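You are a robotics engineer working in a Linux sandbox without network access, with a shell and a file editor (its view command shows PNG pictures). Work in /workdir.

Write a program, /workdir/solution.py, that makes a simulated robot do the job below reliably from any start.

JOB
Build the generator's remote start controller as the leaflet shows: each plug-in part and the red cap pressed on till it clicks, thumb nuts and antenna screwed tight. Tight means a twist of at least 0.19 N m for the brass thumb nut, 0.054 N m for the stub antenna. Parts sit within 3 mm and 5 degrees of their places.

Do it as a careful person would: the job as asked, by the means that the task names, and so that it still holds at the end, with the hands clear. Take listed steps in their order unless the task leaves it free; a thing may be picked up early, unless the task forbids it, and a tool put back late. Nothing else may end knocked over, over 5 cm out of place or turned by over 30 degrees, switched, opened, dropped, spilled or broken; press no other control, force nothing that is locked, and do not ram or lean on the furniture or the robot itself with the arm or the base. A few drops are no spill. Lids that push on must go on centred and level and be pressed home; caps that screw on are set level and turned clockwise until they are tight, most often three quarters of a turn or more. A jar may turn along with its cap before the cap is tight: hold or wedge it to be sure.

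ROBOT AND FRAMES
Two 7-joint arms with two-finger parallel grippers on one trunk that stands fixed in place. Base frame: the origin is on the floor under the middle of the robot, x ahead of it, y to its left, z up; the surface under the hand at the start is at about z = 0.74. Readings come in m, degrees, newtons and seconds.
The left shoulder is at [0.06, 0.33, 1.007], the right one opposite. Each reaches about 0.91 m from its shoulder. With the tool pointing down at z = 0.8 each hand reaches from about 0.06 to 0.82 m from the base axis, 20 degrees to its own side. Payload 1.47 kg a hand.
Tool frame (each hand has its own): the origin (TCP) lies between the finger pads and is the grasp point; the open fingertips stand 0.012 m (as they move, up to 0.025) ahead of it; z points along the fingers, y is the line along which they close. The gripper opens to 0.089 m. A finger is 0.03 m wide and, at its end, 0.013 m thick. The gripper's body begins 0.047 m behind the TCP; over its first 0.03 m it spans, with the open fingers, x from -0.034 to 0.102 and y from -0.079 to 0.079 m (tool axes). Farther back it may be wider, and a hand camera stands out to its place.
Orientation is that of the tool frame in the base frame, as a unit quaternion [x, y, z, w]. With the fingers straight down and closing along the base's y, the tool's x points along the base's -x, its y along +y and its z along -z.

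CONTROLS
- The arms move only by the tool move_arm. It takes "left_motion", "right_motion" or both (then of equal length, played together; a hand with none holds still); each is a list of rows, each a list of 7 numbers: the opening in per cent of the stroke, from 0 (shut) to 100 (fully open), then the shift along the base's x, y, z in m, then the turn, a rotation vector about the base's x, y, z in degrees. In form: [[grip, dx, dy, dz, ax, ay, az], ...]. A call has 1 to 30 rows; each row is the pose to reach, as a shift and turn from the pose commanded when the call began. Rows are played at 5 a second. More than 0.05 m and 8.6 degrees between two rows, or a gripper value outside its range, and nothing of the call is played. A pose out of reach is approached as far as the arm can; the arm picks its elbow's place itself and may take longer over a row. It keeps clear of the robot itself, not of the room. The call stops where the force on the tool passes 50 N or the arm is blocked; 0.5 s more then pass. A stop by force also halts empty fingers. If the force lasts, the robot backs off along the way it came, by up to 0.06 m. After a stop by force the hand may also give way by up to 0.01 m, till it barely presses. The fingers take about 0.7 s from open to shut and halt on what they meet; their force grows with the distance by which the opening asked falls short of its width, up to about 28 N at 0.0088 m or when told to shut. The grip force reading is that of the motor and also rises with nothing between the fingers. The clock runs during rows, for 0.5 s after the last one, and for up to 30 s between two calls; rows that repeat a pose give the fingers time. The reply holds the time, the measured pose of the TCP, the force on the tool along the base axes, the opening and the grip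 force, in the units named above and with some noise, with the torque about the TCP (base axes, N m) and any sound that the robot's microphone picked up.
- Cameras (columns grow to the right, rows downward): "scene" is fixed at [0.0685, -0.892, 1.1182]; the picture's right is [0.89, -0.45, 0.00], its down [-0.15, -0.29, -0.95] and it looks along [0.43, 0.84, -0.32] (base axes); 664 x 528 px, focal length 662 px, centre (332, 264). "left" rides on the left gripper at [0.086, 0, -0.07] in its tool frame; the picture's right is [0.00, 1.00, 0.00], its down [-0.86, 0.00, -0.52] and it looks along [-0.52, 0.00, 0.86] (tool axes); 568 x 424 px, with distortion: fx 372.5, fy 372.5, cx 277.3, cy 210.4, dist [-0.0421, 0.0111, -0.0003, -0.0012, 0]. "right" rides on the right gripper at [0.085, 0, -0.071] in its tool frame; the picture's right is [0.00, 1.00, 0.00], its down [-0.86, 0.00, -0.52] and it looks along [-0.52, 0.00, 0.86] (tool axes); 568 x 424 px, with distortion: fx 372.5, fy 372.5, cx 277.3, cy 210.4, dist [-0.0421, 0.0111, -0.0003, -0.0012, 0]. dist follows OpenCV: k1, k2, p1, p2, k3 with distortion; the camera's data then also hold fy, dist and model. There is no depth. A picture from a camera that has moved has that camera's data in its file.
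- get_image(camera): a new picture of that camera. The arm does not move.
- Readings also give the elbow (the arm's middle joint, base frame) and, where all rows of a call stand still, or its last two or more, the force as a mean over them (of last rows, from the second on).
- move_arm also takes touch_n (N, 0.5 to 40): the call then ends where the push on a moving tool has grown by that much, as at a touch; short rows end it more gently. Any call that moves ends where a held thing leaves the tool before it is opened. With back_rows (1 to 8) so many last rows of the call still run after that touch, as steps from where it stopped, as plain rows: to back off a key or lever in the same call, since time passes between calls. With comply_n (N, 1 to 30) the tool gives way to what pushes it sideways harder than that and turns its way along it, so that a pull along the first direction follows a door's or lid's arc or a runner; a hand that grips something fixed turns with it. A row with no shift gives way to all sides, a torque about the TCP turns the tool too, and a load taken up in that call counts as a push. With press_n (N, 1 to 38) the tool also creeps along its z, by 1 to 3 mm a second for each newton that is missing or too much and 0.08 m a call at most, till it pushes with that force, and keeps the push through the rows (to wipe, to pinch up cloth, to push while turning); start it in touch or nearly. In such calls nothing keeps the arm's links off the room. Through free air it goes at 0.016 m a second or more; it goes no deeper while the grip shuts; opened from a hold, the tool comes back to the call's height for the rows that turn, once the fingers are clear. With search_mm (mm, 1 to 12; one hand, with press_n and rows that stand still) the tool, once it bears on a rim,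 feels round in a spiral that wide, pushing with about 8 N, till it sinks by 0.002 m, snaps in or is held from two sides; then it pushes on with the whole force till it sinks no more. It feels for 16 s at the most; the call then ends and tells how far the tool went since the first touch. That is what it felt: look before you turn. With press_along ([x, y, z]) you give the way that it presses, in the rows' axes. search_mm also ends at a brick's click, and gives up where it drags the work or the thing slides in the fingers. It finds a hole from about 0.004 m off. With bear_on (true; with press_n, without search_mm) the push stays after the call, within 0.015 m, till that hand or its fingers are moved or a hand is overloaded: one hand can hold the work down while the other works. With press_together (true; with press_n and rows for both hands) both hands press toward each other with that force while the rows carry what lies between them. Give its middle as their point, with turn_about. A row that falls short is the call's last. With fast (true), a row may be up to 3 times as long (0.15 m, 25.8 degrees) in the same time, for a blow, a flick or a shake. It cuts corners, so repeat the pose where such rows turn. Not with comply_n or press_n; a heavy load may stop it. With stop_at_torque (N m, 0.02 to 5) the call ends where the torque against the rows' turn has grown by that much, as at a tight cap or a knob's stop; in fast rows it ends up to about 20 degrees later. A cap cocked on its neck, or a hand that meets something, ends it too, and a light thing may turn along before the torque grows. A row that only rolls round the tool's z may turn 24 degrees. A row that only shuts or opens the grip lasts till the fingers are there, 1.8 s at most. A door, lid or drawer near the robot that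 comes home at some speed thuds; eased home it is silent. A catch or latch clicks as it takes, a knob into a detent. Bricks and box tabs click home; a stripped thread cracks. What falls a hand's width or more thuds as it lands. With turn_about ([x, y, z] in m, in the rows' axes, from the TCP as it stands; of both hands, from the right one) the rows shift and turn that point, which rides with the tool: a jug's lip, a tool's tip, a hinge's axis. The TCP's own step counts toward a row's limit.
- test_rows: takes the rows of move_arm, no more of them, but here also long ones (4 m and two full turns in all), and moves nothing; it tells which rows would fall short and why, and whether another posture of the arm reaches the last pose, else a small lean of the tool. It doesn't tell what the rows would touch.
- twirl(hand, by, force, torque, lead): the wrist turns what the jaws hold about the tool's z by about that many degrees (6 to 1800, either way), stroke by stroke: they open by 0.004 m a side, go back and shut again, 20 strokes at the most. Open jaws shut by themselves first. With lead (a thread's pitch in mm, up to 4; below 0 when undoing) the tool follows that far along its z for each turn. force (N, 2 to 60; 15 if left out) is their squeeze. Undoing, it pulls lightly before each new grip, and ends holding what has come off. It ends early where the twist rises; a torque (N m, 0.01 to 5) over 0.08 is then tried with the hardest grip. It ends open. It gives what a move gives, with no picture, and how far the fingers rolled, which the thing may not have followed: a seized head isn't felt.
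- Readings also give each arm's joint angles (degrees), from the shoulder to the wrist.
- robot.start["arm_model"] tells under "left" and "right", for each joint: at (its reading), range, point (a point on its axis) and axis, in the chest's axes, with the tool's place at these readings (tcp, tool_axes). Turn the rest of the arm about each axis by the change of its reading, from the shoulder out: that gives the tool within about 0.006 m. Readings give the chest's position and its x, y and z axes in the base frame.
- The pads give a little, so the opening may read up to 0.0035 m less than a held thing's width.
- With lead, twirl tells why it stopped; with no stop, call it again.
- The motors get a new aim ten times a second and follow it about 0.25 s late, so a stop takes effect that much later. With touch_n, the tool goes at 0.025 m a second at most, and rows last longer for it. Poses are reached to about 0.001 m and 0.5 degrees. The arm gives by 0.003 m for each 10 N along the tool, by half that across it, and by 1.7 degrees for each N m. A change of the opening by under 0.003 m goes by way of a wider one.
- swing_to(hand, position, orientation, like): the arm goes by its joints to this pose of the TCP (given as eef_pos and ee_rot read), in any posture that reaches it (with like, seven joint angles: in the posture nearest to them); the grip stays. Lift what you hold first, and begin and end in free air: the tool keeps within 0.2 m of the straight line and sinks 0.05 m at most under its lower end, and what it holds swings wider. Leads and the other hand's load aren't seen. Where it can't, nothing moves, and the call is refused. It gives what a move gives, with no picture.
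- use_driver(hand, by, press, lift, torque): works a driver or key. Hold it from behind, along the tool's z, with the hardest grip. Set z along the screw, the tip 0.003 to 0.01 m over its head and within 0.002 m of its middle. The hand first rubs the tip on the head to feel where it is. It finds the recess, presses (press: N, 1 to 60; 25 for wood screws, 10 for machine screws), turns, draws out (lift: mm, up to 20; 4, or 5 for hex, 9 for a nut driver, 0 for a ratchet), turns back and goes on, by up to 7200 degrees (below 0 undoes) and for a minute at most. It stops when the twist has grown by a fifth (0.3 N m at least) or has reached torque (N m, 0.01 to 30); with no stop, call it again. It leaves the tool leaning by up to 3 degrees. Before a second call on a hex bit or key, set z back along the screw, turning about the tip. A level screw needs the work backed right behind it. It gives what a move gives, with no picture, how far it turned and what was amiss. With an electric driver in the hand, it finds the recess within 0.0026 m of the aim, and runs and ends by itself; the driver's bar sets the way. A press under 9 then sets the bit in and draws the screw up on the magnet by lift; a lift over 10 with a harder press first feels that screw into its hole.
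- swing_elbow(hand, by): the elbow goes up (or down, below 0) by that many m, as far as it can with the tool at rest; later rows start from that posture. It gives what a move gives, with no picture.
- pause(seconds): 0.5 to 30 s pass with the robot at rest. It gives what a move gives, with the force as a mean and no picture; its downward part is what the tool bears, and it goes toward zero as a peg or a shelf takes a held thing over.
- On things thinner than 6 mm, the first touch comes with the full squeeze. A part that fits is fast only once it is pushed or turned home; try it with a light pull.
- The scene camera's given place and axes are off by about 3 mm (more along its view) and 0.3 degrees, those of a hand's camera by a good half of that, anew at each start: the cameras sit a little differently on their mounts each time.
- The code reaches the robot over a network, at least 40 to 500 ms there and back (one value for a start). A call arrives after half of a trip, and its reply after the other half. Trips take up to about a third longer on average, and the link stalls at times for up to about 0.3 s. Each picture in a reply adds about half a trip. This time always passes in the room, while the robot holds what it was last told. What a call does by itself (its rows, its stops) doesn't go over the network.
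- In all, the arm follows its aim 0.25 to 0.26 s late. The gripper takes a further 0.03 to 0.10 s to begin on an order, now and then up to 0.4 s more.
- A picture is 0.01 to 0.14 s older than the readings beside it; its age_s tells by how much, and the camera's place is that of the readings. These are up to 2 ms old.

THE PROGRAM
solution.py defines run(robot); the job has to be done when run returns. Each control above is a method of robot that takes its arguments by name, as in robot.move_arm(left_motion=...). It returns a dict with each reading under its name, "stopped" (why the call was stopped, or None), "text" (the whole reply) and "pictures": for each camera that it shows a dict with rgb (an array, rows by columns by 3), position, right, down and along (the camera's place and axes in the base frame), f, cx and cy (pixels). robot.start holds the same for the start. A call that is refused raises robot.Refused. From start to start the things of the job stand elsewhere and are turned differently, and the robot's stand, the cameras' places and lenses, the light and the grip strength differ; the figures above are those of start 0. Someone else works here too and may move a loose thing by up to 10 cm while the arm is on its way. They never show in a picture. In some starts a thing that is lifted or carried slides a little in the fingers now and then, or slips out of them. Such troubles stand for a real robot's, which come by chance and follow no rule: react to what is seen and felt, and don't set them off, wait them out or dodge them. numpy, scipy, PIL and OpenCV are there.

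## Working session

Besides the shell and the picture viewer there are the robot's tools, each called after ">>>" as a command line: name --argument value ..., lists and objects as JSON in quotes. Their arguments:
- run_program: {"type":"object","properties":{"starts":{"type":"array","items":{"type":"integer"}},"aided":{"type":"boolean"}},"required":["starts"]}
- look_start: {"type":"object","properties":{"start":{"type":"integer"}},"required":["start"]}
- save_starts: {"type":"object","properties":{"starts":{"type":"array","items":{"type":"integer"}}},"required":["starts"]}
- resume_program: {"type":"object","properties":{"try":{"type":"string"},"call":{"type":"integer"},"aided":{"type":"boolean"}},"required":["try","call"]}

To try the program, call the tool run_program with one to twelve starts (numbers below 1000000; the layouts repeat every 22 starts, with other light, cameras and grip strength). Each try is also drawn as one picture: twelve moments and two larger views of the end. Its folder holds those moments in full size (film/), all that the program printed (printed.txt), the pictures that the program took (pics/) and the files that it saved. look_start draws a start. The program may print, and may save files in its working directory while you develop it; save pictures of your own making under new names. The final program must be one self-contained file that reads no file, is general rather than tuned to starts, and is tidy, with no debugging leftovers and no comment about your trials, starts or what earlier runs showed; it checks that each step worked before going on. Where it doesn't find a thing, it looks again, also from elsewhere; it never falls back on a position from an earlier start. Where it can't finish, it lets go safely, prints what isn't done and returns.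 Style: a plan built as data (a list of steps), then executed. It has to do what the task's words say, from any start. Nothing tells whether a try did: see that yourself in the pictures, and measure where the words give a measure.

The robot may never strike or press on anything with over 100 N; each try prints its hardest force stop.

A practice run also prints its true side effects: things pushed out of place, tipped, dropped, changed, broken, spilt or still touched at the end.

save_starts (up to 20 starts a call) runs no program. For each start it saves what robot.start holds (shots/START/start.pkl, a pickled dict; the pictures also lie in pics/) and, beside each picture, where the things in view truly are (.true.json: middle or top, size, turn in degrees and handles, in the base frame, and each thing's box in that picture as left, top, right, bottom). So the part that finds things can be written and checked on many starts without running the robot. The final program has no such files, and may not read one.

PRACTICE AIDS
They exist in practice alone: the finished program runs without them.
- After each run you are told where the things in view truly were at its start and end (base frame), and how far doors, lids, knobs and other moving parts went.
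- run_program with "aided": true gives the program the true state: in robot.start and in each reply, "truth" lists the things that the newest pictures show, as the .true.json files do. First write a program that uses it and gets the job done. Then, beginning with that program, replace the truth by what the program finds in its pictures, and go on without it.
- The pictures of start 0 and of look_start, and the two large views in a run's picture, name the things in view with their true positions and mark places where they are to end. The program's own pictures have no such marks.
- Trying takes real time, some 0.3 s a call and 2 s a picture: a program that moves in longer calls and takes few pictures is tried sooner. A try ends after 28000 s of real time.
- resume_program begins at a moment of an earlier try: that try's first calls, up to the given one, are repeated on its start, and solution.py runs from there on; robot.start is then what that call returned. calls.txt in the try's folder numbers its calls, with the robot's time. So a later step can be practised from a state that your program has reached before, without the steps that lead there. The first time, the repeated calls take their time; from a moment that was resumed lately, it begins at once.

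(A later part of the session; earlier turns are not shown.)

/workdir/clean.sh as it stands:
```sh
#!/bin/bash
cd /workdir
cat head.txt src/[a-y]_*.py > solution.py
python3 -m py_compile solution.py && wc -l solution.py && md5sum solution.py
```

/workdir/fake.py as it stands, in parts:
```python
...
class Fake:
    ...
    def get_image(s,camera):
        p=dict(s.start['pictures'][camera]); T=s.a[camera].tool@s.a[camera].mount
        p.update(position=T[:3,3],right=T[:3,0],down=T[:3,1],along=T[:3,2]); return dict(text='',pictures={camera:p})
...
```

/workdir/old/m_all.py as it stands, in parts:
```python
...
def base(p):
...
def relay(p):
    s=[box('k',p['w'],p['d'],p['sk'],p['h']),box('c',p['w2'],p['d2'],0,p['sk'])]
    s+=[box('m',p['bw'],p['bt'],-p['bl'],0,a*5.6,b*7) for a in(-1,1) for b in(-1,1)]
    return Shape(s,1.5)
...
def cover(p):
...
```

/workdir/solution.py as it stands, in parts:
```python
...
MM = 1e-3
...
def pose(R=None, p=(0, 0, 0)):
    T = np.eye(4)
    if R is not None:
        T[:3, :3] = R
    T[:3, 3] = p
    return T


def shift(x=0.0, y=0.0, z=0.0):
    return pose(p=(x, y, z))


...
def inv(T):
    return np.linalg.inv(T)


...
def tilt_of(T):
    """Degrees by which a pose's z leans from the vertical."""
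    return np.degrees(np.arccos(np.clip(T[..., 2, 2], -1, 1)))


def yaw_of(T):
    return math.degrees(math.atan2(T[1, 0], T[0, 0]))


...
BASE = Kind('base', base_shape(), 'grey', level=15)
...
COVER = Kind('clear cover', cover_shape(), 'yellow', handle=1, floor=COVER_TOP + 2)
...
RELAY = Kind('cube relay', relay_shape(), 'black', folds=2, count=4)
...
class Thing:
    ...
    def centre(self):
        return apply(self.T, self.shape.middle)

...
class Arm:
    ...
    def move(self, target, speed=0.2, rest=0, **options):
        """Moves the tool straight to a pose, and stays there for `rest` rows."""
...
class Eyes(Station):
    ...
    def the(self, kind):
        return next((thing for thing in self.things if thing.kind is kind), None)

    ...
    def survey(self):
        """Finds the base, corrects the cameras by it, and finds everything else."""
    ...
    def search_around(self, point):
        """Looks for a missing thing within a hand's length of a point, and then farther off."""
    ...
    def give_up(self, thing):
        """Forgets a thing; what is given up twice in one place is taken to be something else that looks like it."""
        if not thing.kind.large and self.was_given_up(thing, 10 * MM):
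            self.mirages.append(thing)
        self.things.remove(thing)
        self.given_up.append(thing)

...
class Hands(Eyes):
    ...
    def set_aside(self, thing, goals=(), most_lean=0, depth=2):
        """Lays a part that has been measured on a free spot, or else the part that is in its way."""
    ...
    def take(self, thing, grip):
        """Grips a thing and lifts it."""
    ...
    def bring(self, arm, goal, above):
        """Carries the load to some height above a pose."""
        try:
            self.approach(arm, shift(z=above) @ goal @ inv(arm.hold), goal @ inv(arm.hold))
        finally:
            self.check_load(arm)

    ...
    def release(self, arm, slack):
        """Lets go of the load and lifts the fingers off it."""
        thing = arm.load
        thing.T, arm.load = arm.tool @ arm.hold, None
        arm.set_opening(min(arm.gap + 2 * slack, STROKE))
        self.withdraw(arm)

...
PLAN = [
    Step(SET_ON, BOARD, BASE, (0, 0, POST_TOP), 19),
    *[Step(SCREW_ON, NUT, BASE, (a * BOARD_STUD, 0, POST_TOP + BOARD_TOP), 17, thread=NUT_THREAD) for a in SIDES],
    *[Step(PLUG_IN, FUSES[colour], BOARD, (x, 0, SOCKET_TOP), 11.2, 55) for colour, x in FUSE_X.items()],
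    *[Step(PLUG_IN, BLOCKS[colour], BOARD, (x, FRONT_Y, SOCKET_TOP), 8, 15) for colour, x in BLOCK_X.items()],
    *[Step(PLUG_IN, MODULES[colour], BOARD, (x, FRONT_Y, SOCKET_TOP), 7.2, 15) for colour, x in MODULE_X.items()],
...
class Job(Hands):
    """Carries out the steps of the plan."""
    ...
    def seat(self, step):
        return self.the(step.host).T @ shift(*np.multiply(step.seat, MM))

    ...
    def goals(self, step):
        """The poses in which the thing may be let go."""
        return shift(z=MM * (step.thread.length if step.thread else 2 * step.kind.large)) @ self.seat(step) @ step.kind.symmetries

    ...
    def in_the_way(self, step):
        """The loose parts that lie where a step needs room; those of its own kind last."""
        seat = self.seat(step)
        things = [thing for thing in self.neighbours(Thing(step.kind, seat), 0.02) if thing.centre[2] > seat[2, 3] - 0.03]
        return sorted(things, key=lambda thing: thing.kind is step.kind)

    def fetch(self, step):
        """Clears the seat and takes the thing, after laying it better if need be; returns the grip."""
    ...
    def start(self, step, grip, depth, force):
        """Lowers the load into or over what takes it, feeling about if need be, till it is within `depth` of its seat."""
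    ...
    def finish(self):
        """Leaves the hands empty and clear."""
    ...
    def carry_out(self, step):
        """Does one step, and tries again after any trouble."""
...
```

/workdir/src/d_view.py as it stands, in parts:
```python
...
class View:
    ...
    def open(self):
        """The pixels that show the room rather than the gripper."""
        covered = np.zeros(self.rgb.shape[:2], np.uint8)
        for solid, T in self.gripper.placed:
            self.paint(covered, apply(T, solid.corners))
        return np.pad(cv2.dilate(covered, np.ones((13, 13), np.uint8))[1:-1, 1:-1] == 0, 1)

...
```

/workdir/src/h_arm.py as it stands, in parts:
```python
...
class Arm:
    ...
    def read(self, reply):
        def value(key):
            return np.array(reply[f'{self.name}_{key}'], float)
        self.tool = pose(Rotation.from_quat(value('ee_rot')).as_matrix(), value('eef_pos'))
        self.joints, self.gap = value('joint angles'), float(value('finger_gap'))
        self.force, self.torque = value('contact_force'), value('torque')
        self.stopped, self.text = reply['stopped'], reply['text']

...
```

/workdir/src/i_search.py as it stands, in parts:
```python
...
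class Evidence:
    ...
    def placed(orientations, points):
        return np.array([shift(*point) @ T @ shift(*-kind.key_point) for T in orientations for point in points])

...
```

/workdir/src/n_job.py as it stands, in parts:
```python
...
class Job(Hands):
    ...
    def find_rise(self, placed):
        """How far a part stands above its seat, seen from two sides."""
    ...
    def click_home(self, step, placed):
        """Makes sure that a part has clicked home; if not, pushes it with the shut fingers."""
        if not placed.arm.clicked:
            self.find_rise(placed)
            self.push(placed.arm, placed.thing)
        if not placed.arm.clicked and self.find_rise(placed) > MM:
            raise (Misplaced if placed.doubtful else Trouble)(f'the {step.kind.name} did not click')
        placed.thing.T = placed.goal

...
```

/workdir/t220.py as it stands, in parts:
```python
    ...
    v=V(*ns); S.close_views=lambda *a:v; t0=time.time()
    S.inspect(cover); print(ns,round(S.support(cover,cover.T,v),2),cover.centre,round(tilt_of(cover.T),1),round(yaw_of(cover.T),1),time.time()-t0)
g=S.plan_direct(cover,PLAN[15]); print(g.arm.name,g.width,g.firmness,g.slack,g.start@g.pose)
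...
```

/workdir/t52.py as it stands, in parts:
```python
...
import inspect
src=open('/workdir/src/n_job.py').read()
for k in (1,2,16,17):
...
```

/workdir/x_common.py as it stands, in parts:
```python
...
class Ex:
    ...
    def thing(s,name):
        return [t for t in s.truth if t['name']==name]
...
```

```bash
cd /workdir; python3 - <<'E'
p='src/n_job.py'; s=open(p).read()
old='''        if not placed.arm.clicked and self.find_rise(placed) > MM:
            raise (Misplaced if placed.doubtful else Trouble)(f'the {step.kind.name} did not click')
'''
new='''        if not placed.arm.clicked:
            push_again = self.find_rise(placed) > MM and not placed.doubtful
            raise (Trouble if push_again else Misplaced)(f'the {step.kind.name} did not click')
'''
assert old in s; open(p,'w').write(s.replace(old,new))
E
sed -i 's/S.inspect(cover)/Job.inspect(S,cover)/g' t220.py; timeout 100 python3 t220.py | head -12; cat /tmp/sim_a.txt
```

```text
[0.725 0.062 0.783] -86.82946269146613 [0.495 0.05  0.76 ] [0.    0.    0.045]
[-0.589 -2.906  2.275 -0.091  0.186  0.155]
level cover as at first 0.5432704649399963 [0.724 0.063 0.783]
found [0.655 0.069 0.785] 90.92743319601078
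(959, 962) 0.43 [0.657 0.067 0.793] 5.5 91.0 5.604979991912842
(1018, 1021) 0.44 [0.654 0.067 0.793] 5.5 90.9 4.821105718612671
(1069, 1072) 0.5 [0.654 0.067 0.793] 5.5 90.9 4.836873531341553
left 0.068 1.124136773321345 0.006 [[ 1.     0.016 -0.009  0.658]
 [ 0.016 -1.    -0.004  0.067]
 [-0.009  0.004 -1.     0.84 ]
 [ 0.     0.     0.     1.   ]]
level 0.5442876239810617 [0.724 0.063 0.783] 2.4148365394514667e-06
21 base [0.44 0.  ] takes 34 cpu 115
  0: nut0:r0/0 w25 f1.7 s6 ->(0.53,-0.33) cap0:l0/0 w38 f1.7 s6 ->(0.56,0.52) mod0:l0/0 w26 f1.7 s6 ->(0.38,0.52) boa0:l0/0 w24 f1.2 s6 
  7: blo180:r0/0 w30 f1.0 s6 ->(0.53,-0.33) blo173:r31/60 w15 f1.3 s6 ->(0.53,-0.33) blo90:r40/50 w15 f1.6 s6 ->(0.45,-0.33) blo0:r0/0 w30 f1.7 s6 
```

```bash
cd /workdir; ./clean.sh; python3 -m py_compile solution.py && cp solution.py keep/fix5.py; diff keep/batch4.py keep/fix5.py | grep -c '^[<>]'; cat >> solution.py <<'E'


def run(robot):
    robot.start['pictures']={h:robot.get_image(camera=h)['pictures'][h] for h in ('left','right')}
    job=Job(robot); job.search_everywhere_=job.search_everywhere
    job.search_everywhere=lambda *a:None
    job.survey(); job.search_everywhere=job.search_everywhere_
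    step=PLAN[15]; cover=job.the(COVER); base=job.the(BASE)
    print('in the way',[t.name for t in job.in_the_way(step)])
    grip=job.fetch(step); arm=grip.arm
    goal=shift(0.16,0.012,0.018)@pose(grip.goal[:3,:3],base.T[:3,3])
    job.bring(arm,goal,0.04); arm.move(goal@inv(arm.hold),speed=0.02,touch_n=3); job.release(arm,6*MM)
    job.give_up(cover); job.search_around(np.r_[cover.centre[:2],job.table])
    inspect=job.inspect
    def told(thing):
        inspect(thing); print('inspect',thing.name,thing.centre.round(4),round(float(tilt_of(thing.T)),1),round(float(yaw_of(thing.T)),1))
    job.inspect=told; take=job.take
    def took(thing,grip):
        print('take',thing.name,grip.arm.name,grip.width); take(thing,grip)
    job.take=took; job.TRIES=3
    try: job.carry_out(step); print('done; seat',job.seat(step)[:3,3].round(4))
    except Trouble as e: print('gave up',e)
    job.finish()
E
```

```text
2651 solution.py
e756e0a807cabd6a81e00aa6ac9e8143  solution.py
38
```

>>> resume_program --try "041_start217" --call 1 --aided true

```text
start 217: the program ran to its end; ended at 330 s after 150 calls; force stops 0; side effects: none; picture: runs/044_start217/film.png
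truly, at the start (base frame, m): circuit board middle [0.511, 0.363, 0.755], turned -77.0 degrees; clear cover middle [0.773, -0.003, 0.785], turned -90.0 degrees; cube relay middle [0.53, -0.192, 0.758], turned -180.0 degrees; cube relay middle [0.773, -0.201, 0.76], turned -157.0 degrees; cube relay middle [0.703, -0.288, 0.76], turned -102.0 degrees; cube relay middle [0.683, -0.479, 0.76], turned -28.0 degrees; yellow blade fuse middle [0.715, -0.187, 0.744], turned -51.0 degrees; green blade fuse middle [0.418, -0.13, 0.744], turned -81.0 degrees; red blade fuse middle [0.436, -0.209, 0.744], turned 158.0 degrees; blue blade fuse middle [0.407, 0.034, 0.744], turned -10.0 degrees; green terminal block middle [0.567, -0.47, 0.747], turned -26.0 degrees; orange terminal block middle [0.562, -0.502, 0.753], turned -177.0 degrees; blue wireless module middle [0.474, -0.154, 0.762], turned -28.0 degrees; red timer module middle [0.427, -0.454, 0.75], turned -57.0 degrees; stub antenna middle [0.715, 0.391, 0.8], turned -81.0 degrees; red mushroom cap middle [0.816, 0.405, 0.752], turned 24.0 degrees
truly, at the end (base frame, m): circuit board middle [0.511, 0.363, 0.755], turned -77.0 degrees; clear cover middle [0.546, 0.001, 0.803], turned -90.0 degrees; cube relay middle [0.481, -0.521, 0.76], turned -140.0 degrees; cube relay middle [0.773, -0.201, 0.76], turned -157.0 degrees; cube relay middle [0.703, -0.288, 0.76], turned -102.0 degrees; cube relay middle [0.683, -0.479, 0.76], turned -28.0 degrees; yellow blade fuse middle [0.715, -0.187, 0.744], turned -51.0 degrees; green blade fuse middle [0.418, -0.13, 0.744], turned -81.0 degrees; red blade fuse middle [0.436, -0.209, 0.744], turned 158.0 degrees; blue blade fuse middle [0.407, 0.034, 0.744], turned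 -10.0 degrees; green terminal block middle [0.567, -0.47, 0.747], turned -26.0 degrees; orange terminal block middle [0.562, -0.502, 0.753], turned -177.0 degrees; blue wireless module middle [0.474, -0.154, 0.762], turned -28.0 degrees; red timer module middle [0.427, -0.454, 0.75], turned -57.0 degrees; brass thumb nut middle [0.68, 0.457, 0.751], turned -16.0 degrees; brass thumb nut middle [0.816, 0.294, 0.747], turned 121.0 degrees
in the way ['cube relay']
inspect clear cover [0.706  0.0099 0.794 ] 6.2 -89.5
take clear cover left 0.068
inspect clear cover [0.546  0.001  0.8026] 0.0 -89.9
done; seat [0.5454 0.0008 0.758 ]
```

```bash
cd /workdir; cp keep/fix5.py solution.py; cat /tmp/sim_a.txt
```

```text
21 base [0.44 0.  ] takes 34 cpu 115
  0: nut0:r0/0 w25 f1.7 s6 ->(0.53,-0.33) cap0:l0/0 w38 f1.7 s6 ->(0.56,0.52) mod0:l0/0 w26 f1.7 s6 ->(0.38,0.52) boa0:l0/0 w24 f1.2 s6 
  7: blo180:r0/0 w30 f1.0 s6 ->(0.53,-0.33) blo173:r31/60 w15 f1.3 s6 ->(0.53,-0.33) blo90:r40/50 w15 f1.6 s6 ->(0.45,-0.33) blo0:r0/0 w30 f1.7 s6 
0 base [0.49 0.05] takes 28 cpu 66
  6: SLIDE r0 w33 F0.3 s2 by -12,-18,25 fus87:r32/55 w29 f0.6 s5 
4 base [0.49 0.  ] takes 22 cpu 34

maxrss 361
```

```bash
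cd /workdir; ORDER=$(python3 - <<'E'
import pickle
C=pickle.load(open('cal.pkl','rb'))
print(' '.join(str(k) for k in sorted((k for k in C if k not in (21,0,4) and k<22),key=lambda k:[T for n,T in C[k]['things'] if n=='base'][0][0,3])))
E
); echo $ORDER; set -- $ORDER; A=""; B=""; i=0; for x in $ORDER; do if [ $((i%2)) = 0 ]; then A="$A $x"; else B="$B $x"; fi; i=$((i+1)); done
(timeout 800 nice -n 15 python3 sim.py $A > /tmp/sim_b.txt 2>&1 &); (timeout 800 nice -n 19 python3 sim.py $B > /tmp/sim_c.txt 2>&1 &)
cat >> solution.py <<'E'


def run(robot):
    robot.start['pictures']={h:robot.get_image(camera=h)['pictures'][h] for h in ('left','right')}
    job=Job(robot); job.search_everywhere_=job.search_everywhere
    job.search_everywhere=lambda *a:None
    job.survey(); job.search_everywhere=job.search_everywhere_
    step=PLAN[14]; relay=min((t for t in job.things if t.kind is RELAY),key=lambda t:t.centre[0])
    take=job.take
    def took(thing,grip):
        print('take',thing.name,grip.arm.name,grip.width,round(float(180-tilt_of(grip.start@grip.pose)))); take(thing,grip)
    job.take=took
    try:
        for _ in range(3):
            job.inspect(relay); print(relay.centre.round(3),round(float(tilt_of(relay.T))))
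            if tilt_of(relay.T)<10: break
            job.set_aside(relay,job.goals(step),step.lean)
    except Trouble as e: print('trouble',e)
    job.finish()
E
```

```text
Traceback (most recent call last):
  File "<stdin>", line 3, in <module>
  File "<stdin>", line 3, in <genexpr>
TypeError: '<' not supported between instances of 'dict' and 'int'
```

>>> resume_program --try "041_start219" --call 1 --aided true

```text
start 219: the program ran to its end; ended at 322 s after 130 calls; force stops 0; side effects: none; picture: runs/045_start219/film.png
truly, at the start (base frame, m): circuit board middle [0.432, 0.337, 0.755], turned 97.0 degrees; clear cover middle [0.687, 0.001, 0.785], turned -90.0 degrees; cube relay middle [0.563, -0.472, 0.76], turned 94.0 degrees; cube relay middle [0.644, -0.246, 0.76], turned 172.0 degrees; cube relay middle [0.322, -0.33, 0.751], turned 88.0 degrees; cube relay middle [0.426, -0.49, 0.76], turned 59.0 degrees; yellow blade fuse middle [0.35, -0.43, 0.744], turned 21.0 degrees; green blade fuse middle [0.553, -0.149, 0.75], turned 180.0 degrees; red blade fuse middle [0.746, -0.22, 0.744], turned 162.0 degrees; blue blade fuse middle [0.343, -0.266, 0.744], turned 139.0 degrees; green terminal block middle [0.594, -0.01, 0.753], turned -87.0 degrees; orange terminal block middle [0.643, -0.296, 0.753], turned 112.0 degrees; blue wireless module middle [0.357, -0.364, 0.757], turned -39.0 degrees; red timer module middle [0.487, -0.127, 0.762], turned -120.0 degrees; stub antenna middle [0.716, 0.36, 0.8], turned -114.0 degrees; red mushroom cap middle [0.499, 0.006, 0.77], turned 154.0 degrees
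truly, at the end (base frame, m): circuit board middle [0.432, 0.337, 0.755], turned 97.0 degrees; clear cover middle [0.687, 0.001, 0.785], turned -90.0 degrees; cube relay middle [0.563, -0.472, 0.76], turned 94.0 degrees; cube relay middle [0.644, -0.246, 0.76], turned 172.0 degrees; cube relay middle [0.58, 0.14, 0.76], turned 160.0 degrees; cube relay middle [0.426, -0.49, 0.76], turned 62.0 degrees; yellow blade fuse middle [0.35, -0.43, 0.744], turned 21.0 degrees; green blade fuse middle [0.553, -0.149, 0.75], turned 180.0 degrees; red blade fuse middle [0.746, -0.22, 0.744], turned 162.0 degrees; blue blade fuse middle [0.343, -0.266, 0.744], turned 139.0 degrees; green terminal block middle [0.594, -0.01, 0.753], turned -87.0 degrees; orange terminal block middle [0.643, -0.296, 0.753], turned 112.0 degrees; blue wireless module middle [0.357, -0.364, 0.757], turned -39.0 degrees; red timer module middle [0.487, -0.127, 0.762], turned -120.0 degrees; stub antenna middle [0.716, 0.36, 0.8], turned -114.0 degrees; red mushroom cap middle [0.499, 0.006, 0.77], turned 154.0 degrees
[ 0.322 -0.331  0.751] 90
take cube relay right 0.028 15
[ 0.501 -0.52   0.751] 90
take cube relay right 0.028 50
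[0.581 0.14  0.76 ] 0
```

```bash
cd /workdir; cp keep/fix5.py solution.py; cat /tmp/sim_b.txt /tmp/sim_c.txt | cut -c1-330; diff keep/batch4.py solution.py
```

```text
maxrss 100
maxrss 100
16c16
< from scipy import ndimage
---
> from scipy import ndimage, optimize
934a935
>     CRAMPED = 168, 125  # degrees of the elbow's fold and the forearm's turn beyond which the arm gets in its own way
1070c1071,1072
<         clear = reached & lifted & (terrain.room(spine) > 8 * MM) & (across < 0) & (elbow > 45)
---
>         cramped = (np.maximum(np.abs(joints), np.abs(above))[:, 3:5] > self.CRAMPED).any(1)
>         clear = reached & lifted & (terrain.room(spine) > 8 * MM) & (across < 0) & (elbow > 45) & ~cramped
1316a1319,1329
> def propped(shape, T, terrain):
>     """The pose near T at which a wide thing's underside comes to rest on the terrain."""
>     feet = shape.outside[shape.outside[:, 2] < shape.low[2] + MM]
>     points, foot = apply(T, feet), np.r_[shape.middle[:2], shape.low[2]]
>     middle = apply(T, foot)
>     slopes = np.c_[points[:, :2] - middle[:2], np.ones(len(feet))]
>     *slope, height = optimize.linprog([0, 0, 1], -slopes, -terrain.height(points), bounds=(None, None)).x
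>     R = align(T[:3, 2], unit(np.r_[-np.array(slope), 1])) @ T[:3, :3]
>     return pose(R, np.r_[middle[:2], height]) @ shift(*-foot)
> 
> 
2002a2016,2026
>     def refit_propped(self, thing, views):
>         """The same for one that has come down with its rim on something else; its pose is kept unless that shows better."""
>         laid, support, ground = thing.T, self.support(thing, thing.T, views), self.terrain(thing)
>         for offset in (0 * X, X, -X, Y, -Y):
>             T = shift(*7 * MM * offset) @ laid
>             for reaches in ((8, 6, 4), (4, 3, 2, 2)):
>                 T = fit_edges(thing.shape, propped(thing.shape, T, ground), views, reaches, self.around(thing), LEVEL)
>             if tilt_of(T) < 30 and self.support(thing, T, views) > support:
>                 thing.T, support = T, self.support(thing, T, views)
>         return support
> 
2055c2079,2082
<             if self.refit_level(thing, views) < 0.3:
---
>             support = self.refit_level(thing, views)
>             if thing.T[2, 3] < self.table + 12 * MM and tilt_of(propped(thing.shape, thing.T, self.terrain(thing))) > 2:
>                 support = self.refit_propped(thing, views)
>             if support < 0.3:
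2446,2447c2473,2475
<         if not placed.arm.clicked and self.find_rise(placed) > MM:
<             raise (Misplaced if placed.doubtful else Trouble)(f'the {step.kind.name} did not click')
---
>         if not placed.arm.clicked:
>             push_again = self.find_rise(placed) > MM and not placed.doubtful
>             raise (Trouble if push_again else Misplaced)(f'the {step.kind.name} did not click')
```

```bash
cd /workdir; cmp solution.py keep/fix5.py && echo "solution = fix5"; grep -c "^def run" solution.py; python3 - <<'E'
import pickle
C=pickle.load(open('cal.pkl','rb'))
print(sorted((round(float([T for n,T in C[k]['things'] if n=='base'][0][0,3]),2),k) for k in range(22)))
E
```

```text
solution = fix5
1
[(0.35, 17), (0.44, 21), (0.45, 12), (0.49, 0), (0.49, 4), (0.49, 8), (0.49, 9), (0.49, 13), (0.5, 1), (0.5, 2), (0.5, 5), (0.5, 10), (0.5, 16), (0.54, 3), (0.54, 11), (0.54, 18), (0.54, 19), (0.55, 6), (0.55, 7), (0.55, 14), (0.55, 15), (0.55, 20)]
```

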